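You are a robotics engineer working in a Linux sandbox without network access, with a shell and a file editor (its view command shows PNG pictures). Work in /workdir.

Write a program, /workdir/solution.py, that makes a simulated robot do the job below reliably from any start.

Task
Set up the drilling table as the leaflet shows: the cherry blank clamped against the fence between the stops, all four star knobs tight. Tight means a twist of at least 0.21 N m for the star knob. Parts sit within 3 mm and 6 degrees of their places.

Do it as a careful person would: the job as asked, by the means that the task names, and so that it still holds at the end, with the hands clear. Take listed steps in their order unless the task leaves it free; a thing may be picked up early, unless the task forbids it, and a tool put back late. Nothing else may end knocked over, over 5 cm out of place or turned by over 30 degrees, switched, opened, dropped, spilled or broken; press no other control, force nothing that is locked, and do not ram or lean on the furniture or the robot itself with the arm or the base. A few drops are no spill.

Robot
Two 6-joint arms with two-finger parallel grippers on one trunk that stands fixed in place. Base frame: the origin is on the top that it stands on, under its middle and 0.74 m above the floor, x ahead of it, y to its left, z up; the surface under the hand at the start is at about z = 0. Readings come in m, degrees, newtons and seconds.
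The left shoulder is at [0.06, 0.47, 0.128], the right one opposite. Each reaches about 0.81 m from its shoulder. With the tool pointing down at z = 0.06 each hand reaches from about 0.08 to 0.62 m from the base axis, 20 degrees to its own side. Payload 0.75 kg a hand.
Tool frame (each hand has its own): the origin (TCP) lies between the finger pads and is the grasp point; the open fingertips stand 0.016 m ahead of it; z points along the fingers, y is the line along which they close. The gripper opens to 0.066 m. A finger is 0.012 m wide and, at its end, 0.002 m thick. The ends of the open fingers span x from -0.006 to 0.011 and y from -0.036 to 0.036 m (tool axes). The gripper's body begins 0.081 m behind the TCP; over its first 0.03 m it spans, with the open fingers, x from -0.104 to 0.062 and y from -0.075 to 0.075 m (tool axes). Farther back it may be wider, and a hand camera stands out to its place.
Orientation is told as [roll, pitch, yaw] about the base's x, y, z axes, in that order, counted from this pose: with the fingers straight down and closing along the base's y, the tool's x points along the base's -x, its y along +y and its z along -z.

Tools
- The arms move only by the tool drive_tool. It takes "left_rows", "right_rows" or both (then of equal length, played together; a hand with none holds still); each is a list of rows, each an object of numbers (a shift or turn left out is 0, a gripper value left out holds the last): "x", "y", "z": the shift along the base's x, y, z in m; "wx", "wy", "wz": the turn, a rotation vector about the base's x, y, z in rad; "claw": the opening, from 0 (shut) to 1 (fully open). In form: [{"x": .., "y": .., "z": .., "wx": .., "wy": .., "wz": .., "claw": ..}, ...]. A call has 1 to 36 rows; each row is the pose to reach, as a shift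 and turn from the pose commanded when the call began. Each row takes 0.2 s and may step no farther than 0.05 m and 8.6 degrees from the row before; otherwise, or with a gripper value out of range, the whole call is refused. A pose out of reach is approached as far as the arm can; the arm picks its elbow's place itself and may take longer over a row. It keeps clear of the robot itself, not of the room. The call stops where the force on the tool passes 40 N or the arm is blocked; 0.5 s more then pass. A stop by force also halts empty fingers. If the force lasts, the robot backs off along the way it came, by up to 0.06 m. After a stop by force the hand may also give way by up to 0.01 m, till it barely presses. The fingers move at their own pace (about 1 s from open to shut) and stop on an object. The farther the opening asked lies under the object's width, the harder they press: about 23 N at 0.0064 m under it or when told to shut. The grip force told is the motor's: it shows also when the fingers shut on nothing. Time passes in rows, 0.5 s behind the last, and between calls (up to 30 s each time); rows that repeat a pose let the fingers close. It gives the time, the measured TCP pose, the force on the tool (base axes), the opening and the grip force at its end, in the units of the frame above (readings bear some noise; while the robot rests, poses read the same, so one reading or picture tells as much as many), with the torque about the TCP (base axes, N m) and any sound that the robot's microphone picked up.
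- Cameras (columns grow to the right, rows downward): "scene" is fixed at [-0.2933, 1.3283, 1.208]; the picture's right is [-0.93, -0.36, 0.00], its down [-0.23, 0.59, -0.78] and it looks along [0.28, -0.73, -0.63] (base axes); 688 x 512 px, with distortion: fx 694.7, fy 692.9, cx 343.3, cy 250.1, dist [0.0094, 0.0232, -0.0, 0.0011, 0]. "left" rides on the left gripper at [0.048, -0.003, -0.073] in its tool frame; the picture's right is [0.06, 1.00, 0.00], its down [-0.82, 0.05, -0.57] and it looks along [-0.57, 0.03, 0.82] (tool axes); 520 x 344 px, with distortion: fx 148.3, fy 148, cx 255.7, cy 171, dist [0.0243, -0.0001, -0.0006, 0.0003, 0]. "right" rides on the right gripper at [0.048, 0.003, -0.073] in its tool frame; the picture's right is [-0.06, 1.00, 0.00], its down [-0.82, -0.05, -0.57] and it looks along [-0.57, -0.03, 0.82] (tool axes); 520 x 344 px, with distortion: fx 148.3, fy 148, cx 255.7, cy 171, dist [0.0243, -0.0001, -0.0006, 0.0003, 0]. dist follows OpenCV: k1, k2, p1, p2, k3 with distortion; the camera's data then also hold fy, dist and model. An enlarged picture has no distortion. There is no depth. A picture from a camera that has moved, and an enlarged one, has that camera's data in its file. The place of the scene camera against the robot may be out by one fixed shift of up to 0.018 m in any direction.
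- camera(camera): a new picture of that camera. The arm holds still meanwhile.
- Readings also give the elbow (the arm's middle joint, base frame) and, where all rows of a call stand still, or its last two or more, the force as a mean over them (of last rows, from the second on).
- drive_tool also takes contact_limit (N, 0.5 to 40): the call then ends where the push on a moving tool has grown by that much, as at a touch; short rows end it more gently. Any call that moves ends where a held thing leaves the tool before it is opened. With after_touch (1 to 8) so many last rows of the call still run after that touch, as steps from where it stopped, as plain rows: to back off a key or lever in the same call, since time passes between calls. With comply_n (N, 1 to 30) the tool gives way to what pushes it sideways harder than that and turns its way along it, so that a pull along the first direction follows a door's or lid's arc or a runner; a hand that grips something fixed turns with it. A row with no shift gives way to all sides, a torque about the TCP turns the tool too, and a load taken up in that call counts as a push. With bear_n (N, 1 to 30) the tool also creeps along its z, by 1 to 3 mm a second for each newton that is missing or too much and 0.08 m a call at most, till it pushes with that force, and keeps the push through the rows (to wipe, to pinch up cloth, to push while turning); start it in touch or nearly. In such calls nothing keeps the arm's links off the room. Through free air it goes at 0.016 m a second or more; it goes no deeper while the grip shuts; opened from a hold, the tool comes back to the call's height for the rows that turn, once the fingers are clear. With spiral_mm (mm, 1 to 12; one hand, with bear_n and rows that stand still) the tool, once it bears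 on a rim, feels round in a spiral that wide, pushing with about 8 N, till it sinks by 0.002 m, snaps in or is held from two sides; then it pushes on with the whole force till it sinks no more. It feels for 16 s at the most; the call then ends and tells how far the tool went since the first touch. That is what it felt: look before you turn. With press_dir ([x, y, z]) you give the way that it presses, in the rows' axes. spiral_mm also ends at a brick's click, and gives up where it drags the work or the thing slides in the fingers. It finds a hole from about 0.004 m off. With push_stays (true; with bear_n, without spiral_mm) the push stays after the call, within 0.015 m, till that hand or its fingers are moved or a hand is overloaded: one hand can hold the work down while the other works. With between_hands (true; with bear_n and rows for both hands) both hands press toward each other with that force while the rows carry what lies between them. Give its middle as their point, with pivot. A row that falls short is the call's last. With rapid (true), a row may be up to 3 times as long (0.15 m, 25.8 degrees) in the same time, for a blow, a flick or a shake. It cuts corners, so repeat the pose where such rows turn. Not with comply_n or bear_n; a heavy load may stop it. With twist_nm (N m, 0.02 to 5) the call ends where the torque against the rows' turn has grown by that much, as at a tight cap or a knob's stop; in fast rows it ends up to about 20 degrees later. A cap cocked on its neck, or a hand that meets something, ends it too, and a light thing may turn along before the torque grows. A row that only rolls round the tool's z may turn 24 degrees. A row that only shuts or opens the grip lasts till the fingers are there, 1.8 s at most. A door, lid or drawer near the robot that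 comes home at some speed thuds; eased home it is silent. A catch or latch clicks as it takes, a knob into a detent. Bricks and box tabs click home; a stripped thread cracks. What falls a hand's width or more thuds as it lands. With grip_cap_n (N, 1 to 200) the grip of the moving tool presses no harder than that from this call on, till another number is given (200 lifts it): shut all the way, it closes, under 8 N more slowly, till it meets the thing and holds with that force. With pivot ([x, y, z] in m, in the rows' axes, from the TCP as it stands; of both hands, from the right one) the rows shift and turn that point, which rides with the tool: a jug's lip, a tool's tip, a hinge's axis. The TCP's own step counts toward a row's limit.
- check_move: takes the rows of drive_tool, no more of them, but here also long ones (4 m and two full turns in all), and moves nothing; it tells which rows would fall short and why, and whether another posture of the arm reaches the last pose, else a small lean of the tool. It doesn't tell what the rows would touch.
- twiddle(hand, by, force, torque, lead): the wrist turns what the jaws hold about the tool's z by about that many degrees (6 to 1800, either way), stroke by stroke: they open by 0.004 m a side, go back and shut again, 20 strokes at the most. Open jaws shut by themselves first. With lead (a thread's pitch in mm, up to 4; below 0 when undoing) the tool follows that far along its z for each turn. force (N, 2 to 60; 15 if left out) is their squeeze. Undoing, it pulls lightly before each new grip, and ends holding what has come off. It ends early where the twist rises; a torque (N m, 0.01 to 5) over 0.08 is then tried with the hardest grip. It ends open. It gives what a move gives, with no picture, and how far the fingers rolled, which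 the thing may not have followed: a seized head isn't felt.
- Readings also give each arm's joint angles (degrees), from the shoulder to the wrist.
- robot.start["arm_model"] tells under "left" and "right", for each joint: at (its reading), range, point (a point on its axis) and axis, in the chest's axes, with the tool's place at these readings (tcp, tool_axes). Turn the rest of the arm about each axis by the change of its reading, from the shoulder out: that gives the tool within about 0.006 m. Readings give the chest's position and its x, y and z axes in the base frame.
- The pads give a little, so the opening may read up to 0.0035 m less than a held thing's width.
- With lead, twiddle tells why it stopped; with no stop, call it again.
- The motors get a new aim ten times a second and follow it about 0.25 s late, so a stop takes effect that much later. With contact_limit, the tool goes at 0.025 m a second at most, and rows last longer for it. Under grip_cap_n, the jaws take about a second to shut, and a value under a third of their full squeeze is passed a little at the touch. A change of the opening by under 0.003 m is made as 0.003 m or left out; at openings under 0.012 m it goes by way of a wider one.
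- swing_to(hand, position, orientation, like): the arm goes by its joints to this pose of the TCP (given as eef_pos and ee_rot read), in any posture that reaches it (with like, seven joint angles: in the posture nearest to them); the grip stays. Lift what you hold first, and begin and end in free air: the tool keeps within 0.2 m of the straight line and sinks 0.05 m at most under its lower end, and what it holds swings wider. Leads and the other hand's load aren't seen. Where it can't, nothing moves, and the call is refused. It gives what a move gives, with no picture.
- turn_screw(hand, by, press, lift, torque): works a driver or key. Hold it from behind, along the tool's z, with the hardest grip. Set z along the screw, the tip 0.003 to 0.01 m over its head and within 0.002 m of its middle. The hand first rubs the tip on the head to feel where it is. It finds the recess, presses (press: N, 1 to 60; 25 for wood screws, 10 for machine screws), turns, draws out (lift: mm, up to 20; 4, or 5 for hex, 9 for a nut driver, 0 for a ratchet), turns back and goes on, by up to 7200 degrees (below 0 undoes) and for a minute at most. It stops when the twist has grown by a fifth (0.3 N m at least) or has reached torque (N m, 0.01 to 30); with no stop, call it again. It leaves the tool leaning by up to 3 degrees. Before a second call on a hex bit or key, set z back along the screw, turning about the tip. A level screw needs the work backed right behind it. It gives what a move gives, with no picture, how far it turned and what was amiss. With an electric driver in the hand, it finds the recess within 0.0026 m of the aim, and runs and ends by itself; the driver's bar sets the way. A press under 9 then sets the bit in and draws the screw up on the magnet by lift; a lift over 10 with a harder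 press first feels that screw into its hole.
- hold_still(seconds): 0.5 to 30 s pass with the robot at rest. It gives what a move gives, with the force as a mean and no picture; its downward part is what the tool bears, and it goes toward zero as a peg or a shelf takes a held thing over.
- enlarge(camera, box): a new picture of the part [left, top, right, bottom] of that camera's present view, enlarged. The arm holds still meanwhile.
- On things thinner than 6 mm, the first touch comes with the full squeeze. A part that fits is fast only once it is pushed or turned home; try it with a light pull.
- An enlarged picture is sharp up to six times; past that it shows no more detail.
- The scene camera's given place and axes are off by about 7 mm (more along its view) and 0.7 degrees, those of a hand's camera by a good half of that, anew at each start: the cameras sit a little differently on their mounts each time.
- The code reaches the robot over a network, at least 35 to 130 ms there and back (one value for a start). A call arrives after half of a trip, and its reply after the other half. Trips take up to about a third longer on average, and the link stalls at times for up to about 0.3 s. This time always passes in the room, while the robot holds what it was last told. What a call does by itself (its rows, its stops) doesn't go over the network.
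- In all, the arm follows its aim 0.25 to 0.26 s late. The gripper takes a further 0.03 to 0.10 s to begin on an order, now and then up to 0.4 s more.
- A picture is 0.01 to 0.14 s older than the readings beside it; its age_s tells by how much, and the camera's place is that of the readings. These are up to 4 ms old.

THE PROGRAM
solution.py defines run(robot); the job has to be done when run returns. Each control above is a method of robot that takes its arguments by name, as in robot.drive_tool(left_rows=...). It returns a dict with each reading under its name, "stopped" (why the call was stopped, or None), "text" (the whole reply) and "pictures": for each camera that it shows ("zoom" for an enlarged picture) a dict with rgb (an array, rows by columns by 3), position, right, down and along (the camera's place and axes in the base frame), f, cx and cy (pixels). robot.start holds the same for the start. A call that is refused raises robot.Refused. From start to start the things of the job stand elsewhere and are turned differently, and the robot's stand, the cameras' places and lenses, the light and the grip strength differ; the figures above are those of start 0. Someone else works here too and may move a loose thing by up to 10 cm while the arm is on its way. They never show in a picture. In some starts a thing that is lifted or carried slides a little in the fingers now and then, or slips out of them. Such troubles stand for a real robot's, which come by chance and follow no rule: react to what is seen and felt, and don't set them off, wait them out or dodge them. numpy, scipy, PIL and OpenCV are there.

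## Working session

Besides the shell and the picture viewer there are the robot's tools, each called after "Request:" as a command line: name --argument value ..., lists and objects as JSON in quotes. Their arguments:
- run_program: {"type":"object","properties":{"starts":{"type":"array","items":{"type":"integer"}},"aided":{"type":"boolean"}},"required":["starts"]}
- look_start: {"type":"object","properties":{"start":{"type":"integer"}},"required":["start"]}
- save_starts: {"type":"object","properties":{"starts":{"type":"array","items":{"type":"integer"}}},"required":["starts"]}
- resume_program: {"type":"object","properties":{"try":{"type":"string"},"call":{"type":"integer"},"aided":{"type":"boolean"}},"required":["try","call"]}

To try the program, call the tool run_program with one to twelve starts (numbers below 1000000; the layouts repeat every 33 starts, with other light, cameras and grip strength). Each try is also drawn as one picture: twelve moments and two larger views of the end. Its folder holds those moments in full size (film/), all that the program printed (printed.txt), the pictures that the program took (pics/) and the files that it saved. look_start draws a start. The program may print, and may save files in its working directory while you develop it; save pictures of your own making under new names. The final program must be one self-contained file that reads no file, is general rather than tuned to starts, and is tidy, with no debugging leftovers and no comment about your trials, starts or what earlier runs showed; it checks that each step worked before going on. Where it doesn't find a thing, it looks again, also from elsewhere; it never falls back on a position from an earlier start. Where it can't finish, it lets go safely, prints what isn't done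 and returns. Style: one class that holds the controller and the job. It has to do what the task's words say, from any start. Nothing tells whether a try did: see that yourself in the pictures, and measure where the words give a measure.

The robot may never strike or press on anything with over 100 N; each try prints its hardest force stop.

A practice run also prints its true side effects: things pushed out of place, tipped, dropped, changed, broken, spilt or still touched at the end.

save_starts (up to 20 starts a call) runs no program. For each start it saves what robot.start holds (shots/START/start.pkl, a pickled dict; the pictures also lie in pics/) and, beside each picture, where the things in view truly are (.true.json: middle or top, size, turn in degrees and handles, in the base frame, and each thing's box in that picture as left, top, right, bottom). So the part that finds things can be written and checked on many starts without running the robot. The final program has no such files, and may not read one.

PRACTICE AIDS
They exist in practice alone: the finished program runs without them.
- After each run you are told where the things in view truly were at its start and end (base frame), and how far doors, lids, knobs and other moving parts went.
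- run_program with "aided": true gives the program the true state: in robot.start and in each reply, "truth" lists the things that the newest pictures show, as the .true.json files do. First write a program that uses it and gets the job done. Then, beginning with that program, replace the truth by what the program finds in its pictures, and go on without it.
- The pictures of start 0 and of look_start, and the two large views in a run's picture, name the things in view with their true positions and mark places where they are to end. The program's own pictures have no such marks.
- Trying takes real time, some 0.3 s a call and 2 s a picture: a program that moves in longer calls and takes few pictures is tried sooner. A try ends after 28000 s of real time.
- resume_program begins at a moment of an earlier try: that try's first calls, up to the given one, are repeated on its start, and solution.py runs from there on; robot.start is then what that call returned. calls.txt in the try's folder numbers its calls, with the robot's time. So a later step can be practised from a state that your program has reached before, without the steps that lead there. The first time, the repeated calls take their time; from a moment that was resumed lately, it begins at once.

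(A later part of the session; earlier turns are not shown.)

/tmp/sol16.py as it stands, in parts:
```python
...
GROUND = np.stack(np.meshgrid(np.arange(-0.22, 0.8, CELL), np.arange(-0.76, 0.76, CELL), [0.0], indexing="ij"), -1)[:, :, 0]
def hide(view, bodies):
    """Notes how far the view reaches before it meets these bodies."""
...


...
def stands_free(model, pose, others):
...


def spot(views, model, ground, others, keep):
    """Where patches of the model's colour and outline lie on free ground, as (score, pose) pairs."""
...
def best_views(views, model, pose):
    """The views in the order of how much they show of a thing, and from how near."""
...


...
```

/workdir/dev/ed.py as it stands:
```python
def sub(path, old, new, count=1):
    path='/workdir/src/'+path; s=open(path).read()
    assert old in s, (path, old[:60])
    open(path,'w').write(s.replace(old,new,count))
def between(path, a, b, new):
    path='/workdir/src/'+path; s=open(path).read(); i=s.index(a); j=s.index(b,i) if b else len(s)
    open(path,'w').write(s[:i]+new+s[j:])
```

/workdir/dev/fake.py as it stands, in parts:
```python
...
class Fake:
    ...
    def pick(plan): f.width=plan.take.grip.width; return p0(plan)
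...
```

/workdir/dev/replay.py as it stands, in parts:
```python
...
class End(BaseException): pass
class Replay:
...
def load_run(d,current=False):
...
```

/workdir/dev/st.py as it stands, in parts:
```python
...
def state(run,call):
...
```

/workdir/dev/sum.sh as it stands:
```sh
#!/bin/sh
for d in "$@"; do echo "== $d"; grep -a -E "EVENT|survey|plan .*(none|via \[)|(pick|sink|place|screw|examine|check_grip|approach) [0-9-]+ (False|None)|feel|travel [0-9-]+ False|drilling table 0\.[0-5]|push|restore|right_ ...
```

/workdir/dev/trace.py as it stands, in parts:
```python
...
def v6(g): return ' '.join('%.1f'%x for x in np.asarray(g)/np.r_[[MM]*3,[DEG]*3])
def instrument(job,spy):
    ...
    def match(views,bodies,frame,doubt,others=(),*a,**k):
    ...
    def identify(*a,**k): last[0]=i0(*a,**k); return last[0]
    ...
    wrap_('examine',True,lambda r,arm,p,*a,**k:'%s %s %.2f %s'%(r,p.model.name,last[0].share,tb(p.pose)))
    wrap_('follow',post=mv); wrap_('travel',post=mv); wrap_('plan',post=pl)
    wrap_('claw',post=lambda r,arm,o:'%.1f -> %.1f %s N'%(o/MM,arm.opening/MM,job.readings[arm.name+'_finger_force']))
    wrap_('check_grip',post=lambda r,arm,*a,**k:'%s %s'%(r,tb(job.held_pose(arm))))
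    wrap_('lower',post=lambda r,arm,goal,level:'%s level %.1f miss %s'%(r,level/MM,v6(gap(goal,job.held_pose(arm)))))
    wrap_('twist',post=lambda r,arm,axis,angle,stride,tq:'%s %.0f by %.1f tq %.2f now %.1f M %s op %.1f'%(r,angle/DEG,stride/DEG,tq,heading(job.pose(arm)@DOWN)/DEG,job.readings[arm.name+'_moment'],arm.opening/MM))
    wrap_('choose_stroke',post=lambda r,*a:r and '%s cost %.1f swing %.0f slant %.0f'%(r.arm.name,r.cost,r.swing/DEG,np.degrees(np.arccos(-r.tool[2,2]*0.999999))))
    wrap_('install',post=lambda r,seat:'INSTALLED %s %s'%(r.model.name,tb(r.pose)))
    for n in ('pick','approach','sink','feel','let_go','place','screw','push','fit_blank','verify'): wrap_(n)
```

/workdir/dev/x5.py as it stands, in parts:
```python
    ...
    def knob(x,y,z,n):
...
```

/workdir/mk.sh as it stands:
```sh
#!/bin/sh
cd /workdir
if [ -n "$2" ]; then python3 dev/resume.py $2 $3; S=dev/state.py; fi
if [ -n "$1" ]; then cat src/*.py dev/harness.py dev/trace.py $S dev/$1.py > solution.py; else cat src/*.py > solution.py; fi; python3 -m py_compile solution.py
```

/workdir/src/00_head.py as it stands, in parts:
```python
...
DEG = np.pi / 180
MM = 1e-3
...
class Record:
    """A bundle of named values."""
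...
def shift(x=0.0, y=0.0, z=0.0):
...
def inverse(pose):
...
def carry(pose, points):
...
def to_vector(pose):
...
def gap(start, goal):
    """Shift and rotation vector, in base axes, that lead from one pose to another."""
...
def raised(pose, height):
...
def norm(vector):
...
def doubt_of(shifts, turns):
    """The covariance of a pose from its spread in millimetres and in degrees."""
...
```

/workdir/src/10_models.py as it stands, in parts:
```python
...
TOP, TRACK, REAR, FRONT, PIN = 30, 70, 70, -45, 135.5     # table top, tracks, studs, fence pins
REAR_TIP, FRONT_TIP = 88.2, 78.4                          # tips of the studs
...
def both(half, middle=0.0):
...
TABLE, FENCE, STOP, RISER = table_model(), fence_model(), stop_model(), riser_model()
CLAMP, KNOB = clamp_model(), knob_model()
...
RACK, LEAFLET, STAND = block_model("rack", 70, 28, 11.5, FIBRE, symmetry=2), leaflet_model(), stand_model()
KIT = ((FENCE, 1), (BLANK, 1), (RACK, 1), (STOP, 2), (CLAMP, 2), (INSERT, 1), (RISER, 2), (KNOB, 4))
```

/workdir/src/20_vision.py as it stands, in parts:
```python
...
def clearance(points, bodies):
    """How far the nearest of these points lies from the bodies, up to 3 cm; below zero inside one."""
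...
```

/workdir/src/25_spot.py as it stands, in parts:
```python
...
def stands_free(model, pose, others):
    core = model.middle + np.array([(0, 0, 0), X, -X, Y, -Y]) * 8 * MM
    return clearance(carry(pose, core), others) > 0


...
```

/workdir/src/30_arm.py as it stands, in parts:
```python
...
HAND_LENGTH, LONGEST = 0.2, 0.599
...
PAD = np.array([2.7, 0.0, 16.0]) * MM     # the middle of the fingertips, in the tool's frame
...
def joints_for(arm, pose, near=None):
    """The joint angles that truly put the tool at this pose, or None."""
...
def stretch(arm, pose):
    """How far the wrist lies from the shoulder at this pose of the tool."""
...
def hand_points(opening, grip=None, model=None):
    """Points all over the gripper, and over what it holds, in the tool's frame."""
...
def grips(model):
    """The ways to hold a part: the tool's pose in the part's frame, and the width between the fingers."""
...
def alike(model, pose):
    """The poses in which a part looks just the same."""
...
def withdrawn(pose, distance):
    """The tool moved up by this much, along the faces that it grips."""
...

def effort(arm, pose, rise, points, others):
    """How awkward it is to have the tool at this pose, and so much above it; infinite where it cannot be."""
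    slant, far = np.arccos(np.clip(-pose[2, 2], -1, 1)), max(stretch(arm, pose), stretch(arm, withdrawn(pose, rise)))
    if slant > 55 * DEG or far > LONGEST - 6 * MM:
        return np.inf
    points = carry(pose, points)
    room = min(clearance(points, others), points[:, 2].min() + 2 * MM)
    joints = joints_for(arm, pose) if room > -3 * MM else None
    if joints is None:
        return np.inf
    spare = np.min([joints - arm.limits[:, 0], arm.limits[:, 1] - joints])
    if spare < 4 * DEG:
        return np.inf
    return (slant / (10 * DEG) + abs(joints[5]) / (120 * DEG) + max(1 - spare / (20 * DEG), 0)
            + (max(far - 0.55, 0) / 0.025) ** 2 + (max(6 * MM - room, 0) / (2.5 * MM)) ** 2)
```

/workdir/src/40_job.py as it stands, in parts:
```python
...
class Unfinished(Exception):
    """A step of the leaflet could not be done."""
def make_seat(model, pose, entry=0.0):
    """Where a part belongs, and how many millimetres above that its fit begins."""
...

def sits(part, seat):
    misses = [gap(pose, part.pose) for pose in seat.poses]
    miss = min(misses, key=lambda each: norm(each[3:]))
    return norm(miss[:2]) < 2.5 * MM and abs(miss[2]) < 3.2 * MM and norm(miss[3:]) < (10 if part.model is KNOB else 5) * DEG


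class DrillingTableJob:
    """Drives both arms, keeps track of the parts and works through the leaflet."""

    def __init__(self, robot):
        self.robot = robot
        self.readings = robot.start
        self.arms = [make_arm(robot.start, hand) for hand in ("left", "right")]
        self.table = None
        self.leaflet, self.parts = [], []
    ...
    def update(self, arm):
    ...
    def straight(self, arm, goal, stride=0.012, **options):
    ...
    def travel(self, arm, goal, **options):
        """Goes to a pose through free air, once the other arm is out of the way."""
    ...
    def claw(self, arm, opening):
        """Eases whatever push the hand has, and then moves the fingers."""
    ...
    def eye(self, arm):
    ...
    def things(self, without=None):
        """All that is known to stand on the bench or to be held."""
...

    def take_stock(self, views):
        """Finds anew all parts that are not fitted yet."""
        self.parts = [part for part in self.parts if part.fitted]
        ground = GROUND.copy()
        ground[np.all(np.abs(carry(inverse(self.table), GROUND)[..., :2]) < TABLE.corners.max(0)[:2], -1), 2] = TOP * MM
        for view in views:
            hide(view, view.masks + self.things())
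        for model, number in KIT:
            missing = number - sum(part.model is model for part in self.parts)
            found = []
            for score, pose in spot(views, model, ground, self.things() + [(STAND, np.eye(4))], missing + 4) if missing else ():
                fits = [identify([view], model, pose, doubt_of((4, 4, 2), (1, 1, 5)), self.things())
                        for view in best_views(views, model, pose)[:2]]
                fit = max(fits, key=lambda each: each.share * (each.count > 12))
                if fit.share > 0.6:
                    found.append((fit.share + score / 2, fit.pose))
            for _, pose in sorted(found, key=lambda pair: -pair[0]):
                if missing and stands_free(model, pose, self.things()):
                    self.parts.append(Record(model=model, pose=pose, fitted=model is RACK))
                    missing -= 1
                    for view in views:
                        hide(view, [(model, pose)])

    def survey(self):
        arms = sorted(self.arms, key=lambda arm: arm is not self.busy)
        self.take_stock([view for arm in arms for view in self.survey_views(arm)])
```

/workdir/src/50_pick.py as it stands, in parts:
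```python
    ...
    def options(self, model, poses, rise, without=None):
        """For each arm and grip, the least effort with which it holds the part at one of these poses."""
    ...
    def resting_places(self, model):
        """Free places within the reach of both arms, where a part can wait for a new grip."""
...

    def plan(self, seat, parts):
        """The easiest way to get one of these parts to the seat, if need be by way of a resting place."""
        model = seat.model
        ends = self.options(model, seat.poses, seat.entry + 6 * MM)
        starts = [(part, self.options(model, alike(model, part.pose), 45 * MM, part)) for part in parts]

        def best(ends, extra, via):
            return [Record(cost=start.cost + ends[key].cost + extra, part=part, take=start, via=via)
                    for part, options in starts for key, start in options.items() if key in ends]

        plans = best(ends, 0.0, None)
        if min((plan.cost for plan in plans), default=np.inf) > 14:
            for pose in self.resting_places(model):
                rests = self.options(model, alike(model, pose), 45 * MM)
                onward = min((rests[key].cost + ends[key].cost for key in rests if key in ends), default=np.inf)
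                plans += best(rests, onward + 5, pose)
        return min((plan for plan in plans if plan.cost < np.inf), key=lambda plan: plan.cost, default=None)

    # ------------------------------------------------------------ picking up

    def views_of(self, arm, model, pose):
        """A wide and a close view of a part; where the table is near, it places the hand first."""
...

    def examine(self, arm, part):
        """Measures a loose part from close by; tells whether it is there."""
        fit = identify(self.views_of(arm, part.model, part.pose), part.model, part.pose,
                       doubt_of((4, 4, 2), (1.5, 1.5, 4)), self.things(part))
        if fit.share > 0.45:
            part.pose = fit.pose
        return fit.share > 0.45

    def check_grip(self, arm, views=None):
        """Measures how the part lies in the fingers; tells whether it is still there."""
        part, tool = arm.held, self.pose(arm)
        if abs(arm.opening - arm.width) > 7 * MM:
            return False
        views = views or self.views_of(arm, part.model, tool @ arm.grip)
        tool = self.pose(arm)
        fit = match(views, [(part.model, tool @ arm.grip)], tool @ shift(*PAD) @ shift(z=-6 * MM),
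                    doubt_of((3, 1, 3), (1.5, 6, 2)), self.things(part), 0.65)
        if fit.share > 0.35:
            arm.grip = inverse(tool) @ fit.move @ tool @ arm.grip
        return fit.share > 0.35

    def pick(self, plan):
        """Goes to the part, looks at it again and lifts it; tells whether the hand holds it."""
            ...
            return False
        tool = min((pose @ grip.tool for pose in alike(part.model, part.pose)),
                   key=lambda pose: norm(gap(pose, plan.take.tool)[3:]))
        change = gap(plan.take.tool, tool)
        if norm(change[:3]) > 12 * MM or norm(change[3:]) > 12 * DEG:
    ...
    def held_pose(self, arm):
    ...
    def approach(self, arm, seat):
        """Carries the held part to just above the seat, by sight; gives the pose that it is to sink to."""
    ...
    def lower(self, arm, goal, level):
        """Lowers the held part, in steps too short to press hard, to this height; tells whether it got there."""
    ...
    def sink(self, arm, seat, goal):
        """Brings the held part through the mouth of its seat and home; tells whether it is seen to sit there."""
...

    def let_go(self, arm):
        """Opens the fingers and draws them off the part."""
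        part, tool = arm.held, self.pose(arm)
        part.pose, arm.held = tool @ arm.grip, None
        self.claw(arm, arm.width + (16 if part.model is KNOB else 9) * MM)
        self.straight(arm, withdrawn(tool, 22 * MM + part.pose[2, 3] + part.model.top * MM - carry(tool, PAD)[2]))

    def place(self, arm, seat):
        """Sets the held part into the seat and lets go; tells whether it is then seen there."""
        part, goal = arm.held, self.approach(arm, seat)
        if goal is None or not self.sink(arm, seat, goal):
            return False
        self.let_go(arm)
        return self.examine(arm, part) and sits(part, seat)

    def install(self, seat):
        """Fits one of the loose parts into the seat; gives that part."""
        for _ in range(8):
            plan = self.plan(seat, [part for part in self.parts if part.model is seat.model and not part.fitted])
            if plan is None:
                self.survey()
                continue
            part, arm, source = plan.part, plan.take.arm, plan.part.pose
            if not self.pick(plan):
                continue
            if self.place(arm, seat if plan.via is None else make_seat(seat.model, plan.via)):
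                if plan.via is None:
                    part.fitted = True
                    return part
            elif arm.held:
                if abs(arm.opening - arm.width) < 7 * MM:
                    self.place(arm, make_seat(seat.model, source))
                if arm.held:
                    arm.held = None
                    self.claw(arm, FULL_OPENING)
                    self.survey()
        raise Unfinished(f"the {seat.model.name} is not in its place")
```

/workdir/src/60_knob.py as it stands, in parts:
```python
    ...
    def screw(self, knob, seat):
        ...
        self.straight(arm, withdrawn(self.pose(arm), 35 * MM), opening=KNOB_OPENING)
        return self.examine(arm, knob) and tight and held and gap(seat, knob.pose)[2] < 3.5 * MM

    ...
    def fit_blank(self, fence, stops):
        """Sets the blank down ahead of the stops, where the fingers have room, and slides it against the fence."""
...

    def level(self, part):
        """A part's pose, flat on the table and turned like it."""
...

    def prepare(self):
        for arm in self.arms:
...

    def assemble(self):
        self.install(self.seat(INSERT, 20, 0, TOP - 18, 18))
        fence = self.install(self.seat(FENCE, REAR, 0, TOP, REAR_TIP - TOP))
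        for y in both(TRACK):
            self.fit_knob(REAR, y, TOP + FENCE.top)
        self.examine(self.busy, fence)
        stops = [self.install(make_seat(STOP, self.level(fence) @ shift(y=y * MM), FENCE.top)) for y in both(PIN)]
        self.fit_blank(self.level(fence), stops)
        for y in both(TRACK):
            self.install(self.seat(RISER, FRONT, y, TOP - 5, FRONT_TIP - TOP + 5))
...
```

View /workdir/runs/025_start0/film.png

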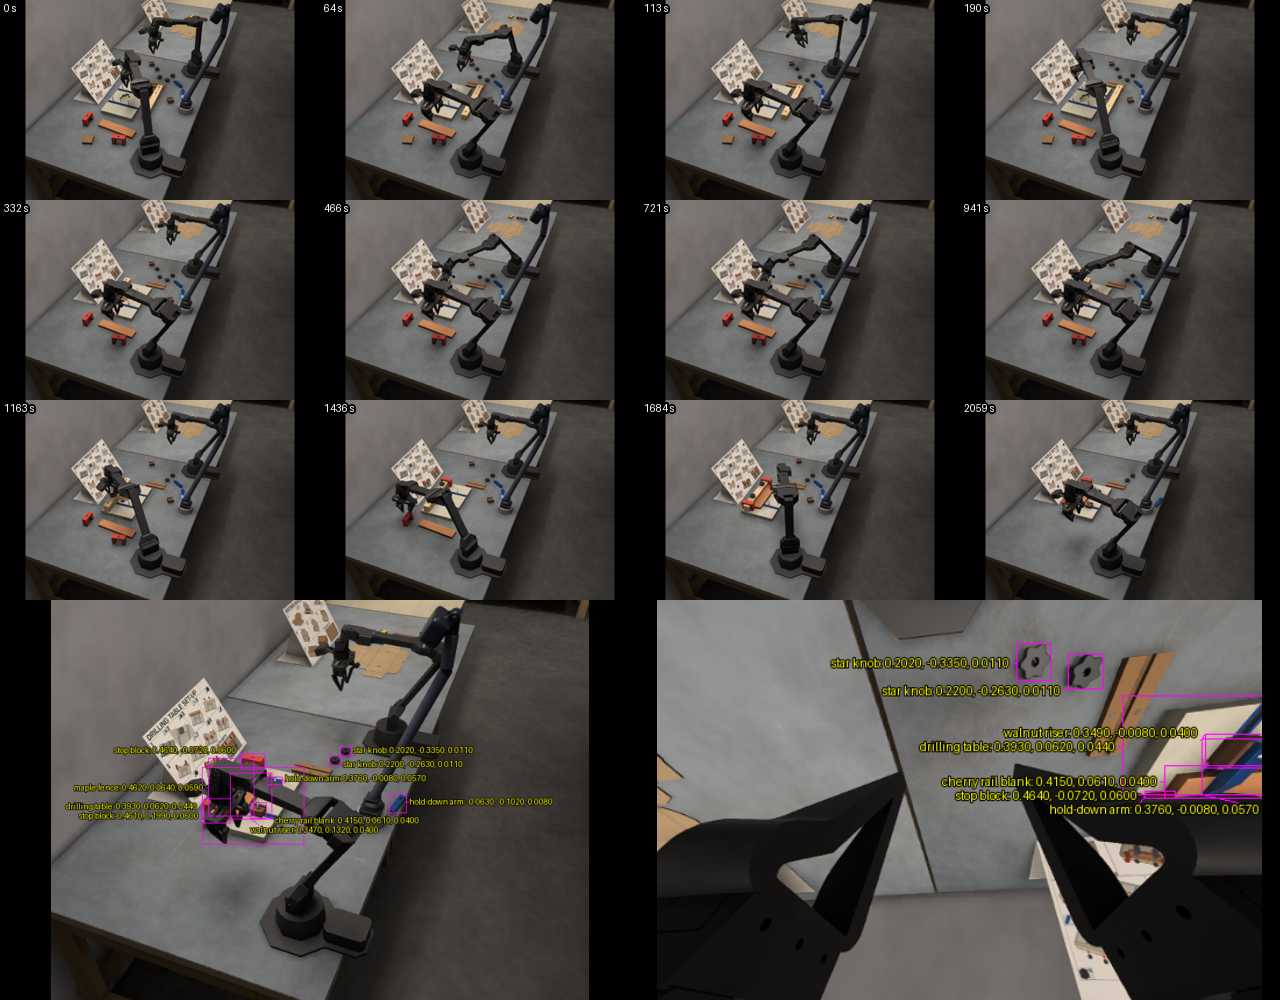

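```bash
cd /workdir && cat > /tmp/q1.py <<'E'
import sys; sys.path.insert(0,'/workdir/dev')
from st import *
for run,call in (('025_start3',512),('025_start7',425),('025_start1',493)):
    job=state(run,call)
    fence=[p for p in job.parts if p.model is FENCE][0]
    print(run,[ (p.model.name[-5:],v6(to_vector(inverse(job.table)@p.pose))) for p in job.parts if p.fitted])
    for nominal in (0,1):
        if nominal: fence.pose=job.table@shift(.07,0,.03)
        seat=make_seat(STOP,job.level(fence)@shift(y=PIN*MM),45)
        e=job.options(STOP,seat.poses,seat.entry+6*MM); print(nominal,[(k,round(v.cost,1)) for k,v in e.items()])
        g=list(grips(STOP))[8]
        for m,p in job.things():
            c=clearance(carry(seat.poses[0]@g.tool,hand_points(g.opening)),[(m,p)])
            if c<.01: print('  ',m.name,round(c*1000,1))
E
python3 /tmp/q1.py
```

```text
025_start3 [('rack', '-114.5 -240.1 -0.9 0.3 -0.2 -0.0'), ('nsert', '20.2 -0.5 13.0 0.1 -0.8 -0.0'), ('fence', '70.1 -3.5 34.2 2.7 -0.2 0.6'), ('block', '71.3 -137.1 30.0 -0.2 0.0 0.7'), (' knob', '69.2 70.6 78.1 -1.6 -0.3 106.0'), (' knob', '69.3 -71.3 76.2 -0.4 0.7 85.2')]
0 []
   maple fence -6.7
   star knob 7.7
1 [(('left', 0), np.float64(9.6)), (('left', 1), np.float64(9.1)), (('left', 2), np.float64(8.5)), (('left', 3), np.float64(7.8)), (('left', 4), np.float64(7.0)), (('left', 5), np.float64(6.0)), (('left', 6), np.float64(4.9)), (('left', 7), np.float64(3.0)), (('left', 8), np.float64(1.8)), (('left', 9), np.float64(2.9)), (('left', 10), np.float64(4.1)), (('left', 11), np.float64(5.2)), (('left', 12), np.float64(6.3)), (('left', 13), np.float64(7.3)), (('left', 14), np.float64(8.3)), (('left', 15), np.float64(9.1)), (('left', 16), np.float64(9.8))]
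   maple fence 2.9
025_start7 [('fence', '70.4 -2.2 33.4 1.3 -0.4 0.3'), ('rack', '-115.2 -240.0 0.1 -0.1 0.0 0.0'), ('block', '70.0 -135.6 30.5 0.3 0.2 0.3'), ('nsert', '20.0 0.4 11.0 0.0 -0.9 -0.0'), (' knob', '68.7 70.7 77.8 -1.2 -0.6 57.4'), (' knob', '69.4 -70.5 77.2 1.6 0.9 -176.5')]
0 []
   maple fence -4.1
   star knob 9.8
1 [(('left', 0), np.float64(9.5)), (('left', 1), np.float64(9.1)), (('left', 2), np.float64(8.4)), (('left', 3), np.float64(7.7)), (('left', 4), np.float64(6.8)), (('left', 5), np.float64(5.9)), (('left', 6), np.float64(4.8)), (('left', 7), np.float64(3.7)), (('left', 8), np.float64(2.0)), (('left', 9), np.float64(3.1)), (('left', 10), np.float64(4.2)), (('left', 11), np.float64(5.4)), (('left', 12), np.float64(6.5)), (('left', 13), np.float64(7.5)), (('left', 14), np.float64(8.4)), (('left', 15), np.float64(9.2)), (('left', 16), np.float64(9.8))]
   maple fence 2.9
025_start1 [('fence', '69.3 -1.3 31.0 -0.6 0.2 179.9'), ('rack', '-114.8 -240.0 -1.0 0.3 -0.2 0.0'), ('block', '68.7 -137.4 30.3 -0.4 -0.1 -0.1'), ('nsert', '20.7 -0.2 12.0 -0.9 -3.8 -0.7'), (' knob', '69.2 -71.3 76.2 -0.3 0.7 137.9'), (' knob', '69.2 70.5 77.7 -2.2 -0.1 119.4')]
0 [(('left', 0), np.float64(10.9)), (('left', 1), np.float64(10.4)), (('left', 2), np.float64(9.8)), (('left', 3), np.float64(9.0)), (('left', 4), np.float64(8.1)), (('left', 5), np.float64(7.1)), (('left', 6), np.float64(5.4)), (('left', 7), np.float64(3.9)), (('left', 8), np.float64(2.7)), (('left', 9), np.float64(3.9)), (('left', 10), np.float64(5.2)), (('left', 11), np.float64(6.4)), (('left', 12), np.float64(7.6)), (('left', 13), np.float64(8.6)), (('left', 14), np.float64(9.6)), (('left', 15), np.float64(10.5)), (('left', 16), np.float64(11.2))]
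   maple fence 2.1
1 [(('left', 0), np.float64(9.5)), (('left', 1), np.float64(9.1)), (('left', 2), np.float64(8.5)), (('left', 3), np.float64(7.8)), (('left', 4), np.float64(6.9)), (('left', 5), np.float64(5.9)), (('left', 6), np.float64(4.3)), (('left', 7), np.float64(2.9)), (('left', 8), np.float64(1.8)), (('left', 9), np.float64(3.0)), (('left', 10), np.float64(4.1)), (('left', 11), np.float64(5.3)), (('left', 12), np.float64(6.4)), (('left', 13), np.float64(7.4)), (('left', 14), np.float64(8.3)), (('left', 15), np.float64(9.1)), (('left', 16), np.float64(9.8))]
   maple fence 2.9
```

```bash
cd /workdir && cat > /tmp/e1.py <<'E'
import sys; sys.path.insert(0,'/workdir/dev')
from ed import *
between('30_arm.py','def effort(',None,'''def effort(arm, pose, rise, points, others):
    """How awkward it is to have the tool at this pose, and so much above it; infinite where it cannot be."""
    slant, far = np.arccos(np.clip(-pose[2, 2], -1, 1)), max(stretch(arm, pose), stretch(arm, withdrawn(pose, rise)))
    if slant > 58 * DEG or far > LONGEST - 6 * MM:
        return np.inf
    links = np.linspace(arm.shoulder, carry(pose, -HAND_LENGTH * Z), 20)
    points, beside_mast = carry(pose, points), np.linalg.norm(links[:, :2], axis=1).min()
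    room = min(clearance(points, others), points[:, 2].min() + 2 * MM, (beside_mast - 0.07) / 6)
    joints = joints_for(arm, pose) if room > -3 * MM else None
    if joints is None:
        return np.inf
    spare = np.min([joints - arm.limits[:, 0], arm.limits[:, 1] - joints])
    if spare < 4 * DEG:
        return np.inf
    return (slant / (10 * DEG) + abs(joints[5]) / (120 * DEG) + max(1 - spare / (20 * DEG), 0)
            + (max(far - 0.54, 0) / 0.018) ** 2 + (max(6 * MM - room, 0) / (2.5 * MM)) ** 2)
''')
between('40_job.py','def sits(','class DrillingTableJob','''def nearest(poses, pose):
    """The one of these poses that is turned most like the other."""
    return min(poses, key=lambda each: norm(gap(each, pose)[3:]))


def sits(part, seat):
    miss = gap(nearest(seat.poses, part.pose), part.pose)
    return norm(miss[:2]) < 2.8 * MM and abs(miss[2]) < 3.5 * MM and norm(miss[3:]) < (11 if part.model is KNOB else 5) * DEG


''')
between('40_job.py','    def take_stock(','    def survey(self)','''    def take_stock(self, views):
        """Finds anew all parts that are not fitted yet, where they were last seen or anywhere else."""
        former = [part for part in self.parts if not part.fitted]
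        self.parts = [part for part in self.parts if part.fitted]
        ground = GROUND.copy()
        ground[np.all(np.abs(carry(inverse(self.table), GROUND)[..., :2]) < TABLE.corners.max(0)[:2], -1), 2] = TOP * MM
        for view in views:
            hide(view, view.masks + self.things())
        for model, number in KIT:
            missing = number - sum(part.model is model for part in self.parts)
            places = spot(views, model, ground, self.things() + [(STAND, np.eye(4))], missing + 4) if missing else []
            found = []
            for score, pose in places + [(0.2, part.pose) for part in former if part.model is model]:
                fits = [identify([view], model, pose, doubt_of((4, 4, 2), (1, 1, 5)), self.things())
                        for view in best_views(views, model, pose)[:2]]
                fit = max(fits, key=lambda each: each.share * (each.count > 12))
                if fit.share > 0.6:
                    found.append((fit.share + score / 2, fit.pose))
            for _, pose in sorted(found, key=lambda pair: -pair[0]):
                if missing and stands_free(model, pose, [(part.model, part.pose) for part in self.parts
                                                         if part.model is model or not part.fitted]):
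                    self.parts.append(Record(model=model, pose=pose, fitted=model is RACK))
                    missing -= 1
                    for view in views:
                        hide(view, [(model, pose)])

''')
between('50_pick.py','    def plan(self','    # ------------------------------------------------------------ picking up','''    def plan(self, seat, parts, failed):
        """The easiest way to get one of these parts to the seat, if need be by way of a resting place.

        failed lists the arms and grips that have let the job down; they count as harder.
        """
        model = seat.model
        ends = self.options(model, seat.poses, seat.entry + 6 * MM)
        starts = [(part, self.options(model, alike(model, part.pose), 45 * MM, part)) for part in parts]

        def ways(ends, extra, via):
            return [Record(cost=start.cost + ends[key].cost * (1.5 if via is None else 1) + extra
                           + sum((key[0] == each[0]) + 2 * (key == each) for each in failed),
                           key=key, part=part, take=start, via=via)
                    for part, options in starts for key, start in options.items() if key in ends]

        plans = ways(ends, 0.0, None)
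        if min((plan.cost for plan in plans), default=np.inf) > 15:
            for pose in self.resting_places(model):
                rests = self.options(model, alike(model, pose), 45 * MM)
                onward = min((rests[key].cost + 1.5 * ends[key].cost for key in rests if key in ends), default=np.inf)
                plans += ways(rests, onward + 6, pose)
        return min((plan for plan in plans if plan.cost < np.inf), key=lambda plan: plan.cost, default=None)

''')
between('50_pick.py','    def examine(self','    def check_grip','''    def examine(self, arm, part, doubt=doubt_of((4, 4, 2), (1.5, 1.5, 4))):
        """Measures a part from close by; tells whether it is there."""
        fit = identify(self.views_of(arm, part.model, part.pose), part.model, part.pose, doubt, self.things(part))
        if fit.share > 0.45:
            part.pose = fit.pose
        return fit.share > 0.45

''')
between('50_pick.py','    def check_grip','    def pick(self','''    def check_grip(self, arm):
        """Measures how the part lies in the fingers; tells whether it is still there."""
        part = arm.held
        if abs(arm.opening - arm.width) > 7 * MM:
            return False
        views = self.views_of(arm, part.model, self.held_pose(arm))
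        tool = self.pose(arm)
        fits = []
        for doubt in (doubt_of((3, 1, 3), (1.5, 6, 2)), doubt_of((7, 1, 7), (2, 16, 3))):
            if not fits or fits[0].share < 0.5:
                fits.append(match(views, [(part.model, tool @ arm.grip)], tool @ shift(*PAD - 6 * MM * Z), doubt,
                                  self.things(part), 0.65))
        fit = max(fits, key=lambda each: each.share - 0.1 * (each is not fits[0]))
        if fit.share > 0.35:
            arm.grip = inverse(tool) @ fit.move @ tool @ arm.grip
        return fit.share > 0.35

''')
sub('50_pick.py','''        tool = min((pose @ grip.tool for pose in alike(part.model, part.pose)),
                   key=lambda pose: norm(gap(pose, plan.take.tool)[3:]))
''','''        tool = nearest([pose @ grip.tool for pose in alike(part.model, part.pose)], plan.take.tool)
''')
between('50_pick.py','    def let_go(self',None,'''    def let_go(self, arm):
        """Opens the fingers and draws them off the part."""
        part, tool = arm.held, self.pose(arm)
        part.pose, arm.held = tool @ arm.grip, None
        self.claw(arm, max(arm.width, arm.opening) + (16 if part.model is KNOB else 9) * MM)
        self.straight(arm, withdrawn(tool, 22 * MM + part.pose[2, 3] + part.model.top * MM - carry(tool, PAD)[2]))

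    def put_back(self, arm, pose):
        """Sets down by touch alone whatever the fingers still hold."""
        if arm.opening > 4 * MM and self.travel(arm, raised(pose, 30 * MM) @ inverse(arm.grip)):
            self.lower(arm, pose, 0)
        self.let_go(arm)

    def deliver(self, plan, seat):
        """Takes a part to the seat, or to the plan's resting place; tells whether all went as planned."""
        part, arm = plan.part, plan.take.arm
        if not self.pick(plan):
            return False
        seat = seat if plan.via is None else make_seat(part.model, plan.via)
        goal = self.approach(arm, seat)
        sunk = goal is not None and self.sink(arm, seat, goal)
        lost = arm.opening < 4 * MM
        if sunk:
            self.let_go(arm)
        else:
            self.put_back(arm, plan.take.tool @ inverse(plan.take.grip.tool))
        if lost or not self.examine(arm, part):
            self.survey()
        return sunk and sits(part, seat)

    def install(self, seat):
        """Fits one of the loose parts into the seat; gives that part."""
        failed, searches = [], 0
        while len(failed) < 10 and searches < 3:
            parts = [part for part in self.parts if part.model is seat.model and not part.fitted]
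            there = [part for part in parts if norm(gap(seat.poses[0], part.pose)[:2]) < 20 * MM]
            if there and sits(there[0], seat):
                there[0].fitted = True
                return there[0]
            plan = self.plan(seat, there or parts, failed)
            if plan is None:
                searches += 1
                self.survey()
            elif not self.deliver(plan, seat):
                failed.append(plan.key)
        raise Unfinished(f"the {seat.model.name} is not in its place")
''')
sub('60_knob.py','gap(seat, knob.pose)[2] < 3.5 * MM','gap(seat, knob.pose)[2] < 4.5 * MM')
between('60_knob.py','    def level(self','    def prepare','')
sub('60_knob.py','''        fence = self.install(self.seat(FENCE, REAR, 0, TOP, REAR_TIP - TOP))
''','''        seat = self.seat(FENCE, REAR, 0, TOP, REAR_TIP - TOP)
        fence = self.install(seat)
        fence.pose = seat.poses[0]
''')
sub('60_knob.py','''        self.examine(self.busy, fence)
        stops = [self.install(make_seat(STOP, self.level(fence) @ shift(y=y * MM), FENCE.top)) for y in both(PIN)]
        self.fit_blank(self.level(fence), stops)
''','''        self.examine(self.busy, fence, doubt_of((0.6, 0.6, 0.02), (0.01, 0.01, 0.4)))     # its play on the studs
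        stops = [self.install(make_seat(STOP, fence.pose @ shift(y=y * MM), FENCE.top)) for y in both(PIN)]
        self.fit_blank(fence.pose, stops)
''')
E
python3 /tmp/e1.py && sed -i "s/'let_go','place',/'let_go','put_back','deliver',/" dev/trace.py && sed -i 's/pick|sink|place|/pick|sink|deliver|/; s/|feel|/|feel|put_back|/' dev/sum.sh && cat > /tmp/pl.sh <<'E'
#!/bin/sh
# offline planning statistics
cd /workdir; for n in "$@"; do python3 dev/fake.py $n; grep -a -E "plan |False" /tmp/trace.txt | grep -v twist | grep -v follow | awk '/plan/{s=""; for(i=3;i<=NF;i++){ if($i=="cost"){s=$(i-1)":"$(i+1)substr($(i+2),1,1)} if($i=="slant"){s=s"/"$(i+1)} if($i=="via"&&$(i+1)!="None"){s=s"*"}} printf "%s ", s; next} {printf "[%s] ", $0} END{print ""}'; done
E
chmod +x /tmp/pl.sh; cp /tmp/pl.sh dev/pl.sh; time dev/pl.sh 0 1 3 5 7 12 2>&1 | cut -c1-420
```

```text
0 13 ok calls 656 time 1893 cpu 36
insert:2.7l/0 fence:8.0l/24 knob:7.7r/24 knob:7.9r/0* knob:1.7l/6 block:18.6l/0* block:12.3r/18 block:3.3l/0 blank:2.3l/0 riser:3.9r/6 riser:0.9l/0 arm:6.9r/18 arm:8.3r/0* arm:1.4l/0 knob:2.6r/6 knob:12.0r/42 
1 13 ok calls 648 time 1882 cpu 42
insert:2.6l/0 fence:8.0l/24 knob:7.9r/24 knob:7.9r/0* knob:1.7l/6 block:18.8l/0* block:12.2r/18 block:3.5l/0 blank:2.7l/0 riser:3.7r/6 riser:7.2r/0* riser:1.1l/0 arm:6.9r/18 arm:9.7r/12* arm:0.8l/0 knob:2.6r/6 knob:11.9r/42 
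3 13 ok calls 646 time 1873 cpu 42
insert:3.0l/0 fence:8.1l/24 knob:7.8r/24 knob:7.9r/0* knob:1.7l/6 block:18.8l/0* block:12.2r/18 block:3.3l/0 blank:2.4l/0 riser:4.0r/6 riser:7.5r/0* riser:1.1l/0 arm:6.6r/18 arm:8.3r/0* arm:1.7l/0 knob:2.6r/6 knob:11.9r/42 
5 13 ok calls 657 time 1904 cpu 44
insert:21.4l/42* insert:3.0l/0 fence:7.8l/24 knob:7.7r/24 knob:7.9r/0* knob:1.7l/6 block:18.5l/0* block:12.2r/18 block:3.2l/0 blank:2.5l/0 riser:3.8r/6 riser:7.2r/0* riser:1.1l/0 arm:7.4r/18 arm:7.8r/0* arm:1.4l/0 knob:2.5r/6 knob:12.0r/42 
7 13 ok calls 535 time 1644 cpu 25
insert:10.7l/12* insert:1.7r/0 fence:5.6r/18 knob:0.1r/0 knob:8.2r/24 block:3.2r/0 block:5.8l/0 blank:9.8l/12 riser:0.5r/0 riser:5.7r/18 arm:1.6r/0 arm:9.0r/24 knob:0.2r/0 knob:5.0r/12 
12 13 ok calls 637 time 1851 cpu 35
insert:2.9l/0 fence:8.1l/24 knob:7.8r/24 knob:7.9r/0* knob:1.7l/6 block:18.6l/0* block:12.2r/18 block:3.2l/0 blank:2.4l/0 riser:4.1r/6 riser:3.0l/6 arm:7.1r/18 arm:13.9r/18* arm:1.4l/0 knob:2.6r/6 knob:11.9r/42 
real	3m54.971s
user	3m47.922s
sys	0m0.847s
```

```bash
cd /workdir && cat > /tmp/e2.py <<'E'
import sys; sys.path.insert(0,'/workdir/dev')
from ed import *
sub('25_spot.py','''    core = model.middle + np.array([(0, 0, 0), X, -X, Y, -Y]) * 8 * MM
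''','''    core = [model.middle + way * 8 * MM for way in (X, -X, Y, -Y)] + [model.solids[0].middle]
''')
E
python3 /tmp/e2.py && cat > dev/x8.py <<'E'
def experiment(robot):
    job=DrillingTableJob(robot); instrument(job,robot)
    job.prepare(); job.assemble()
E
cat > /tmp/q2.py <<'E'
import sys; sys.path.insert(0,'/workdir/dev')
from replay import *
# take_stock twice on a recorded survey (second time with former poses)
d='/workdir/runs/025_start3'
os.chdir('/tmp')
ns=load_run(d); R=Replay(d); got=[]
J=ns['DrillingTableJob']
def ts(self,views): got.append((self,views)); raise End('x')
J.take_stock=ts
try: ns['experiment'](R)
except End: pass
job,views=got[0]
new={'__name__':'x'}; exec(compile(''.join(open(f).read() for f in sorted(glob.glob('/workdir/src/*.py'))),'src','exec'),new)
j=object.__new__(new['DrillingTableJob']); vars(j).update({k:v for k,v in vars(job).items() if not callable(v)}); j.leaflet=[(new['LEAFLET'],p) for m,p in job.leaflet]
import copy
for k in range(2):
    t=time.process_time(); j.take_stock([copy.copy(v) for v in views])
    print(time.process_time()-t,[(p.model.name.split()[-1],(p.pose[:3,3]*1000).round().tolist()) for p in j.parts])
E
python3 /tmp/q2.py; ./mk.sh x8
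```

```text
23.024459569 [('fence', [212.0, 88.0, -1.0]), ('blank', [401.0, 329.0, -1.0]), ('rack', [274.0, -183.0, -1.0]), ('block', [311.0, 456.0, -0.0]), ('block', [213.0, 374.0, -2.0]), ('arm', [137.0, -187.0, -2.0]), ('arm', [381.0, -440.0, -2.0]), ('insert', [421.0, 480.0, -1.0]), ('riser', [473.0, -194.0, -0.0]), ('riser', [352.0, -209.0, 1.0]), ('knob', [304.0, -286.0, 1.0]), ('knob', [234.0, -369.0, 1.0]), ('knob', [381.0, -315.0, 2.0]), ('knob', [110.0, -253.0, 1.0])]
24.404836568 [('rack', [274.0, -183.0, -1.0]), ('fence', [212.0, 88.0, -1.0]), ('blank', [401.0, 329.0, -1.0]), ('block', [311.0, 456.0, -0.0]), ('block', [213.0, 374.0, -2.0]), ('arm', [137.0, -187.0, -2.0]), ('arm', [381.0, -440.0, -2.0]), ('insert', [421.0, 480.0, -1.0]), ('riser', [473.0, -194.0, -0.0]), ('riser', [352.0, -209.0, 1.0]), ('knob', [304.0, -286.0, 1.0]), ('knob', [234.0, -369.0, 1.0]), ('knob', [381.0, -315.0, 2.0]), ('knob', [110.0, -253.0, 1.0])]
```

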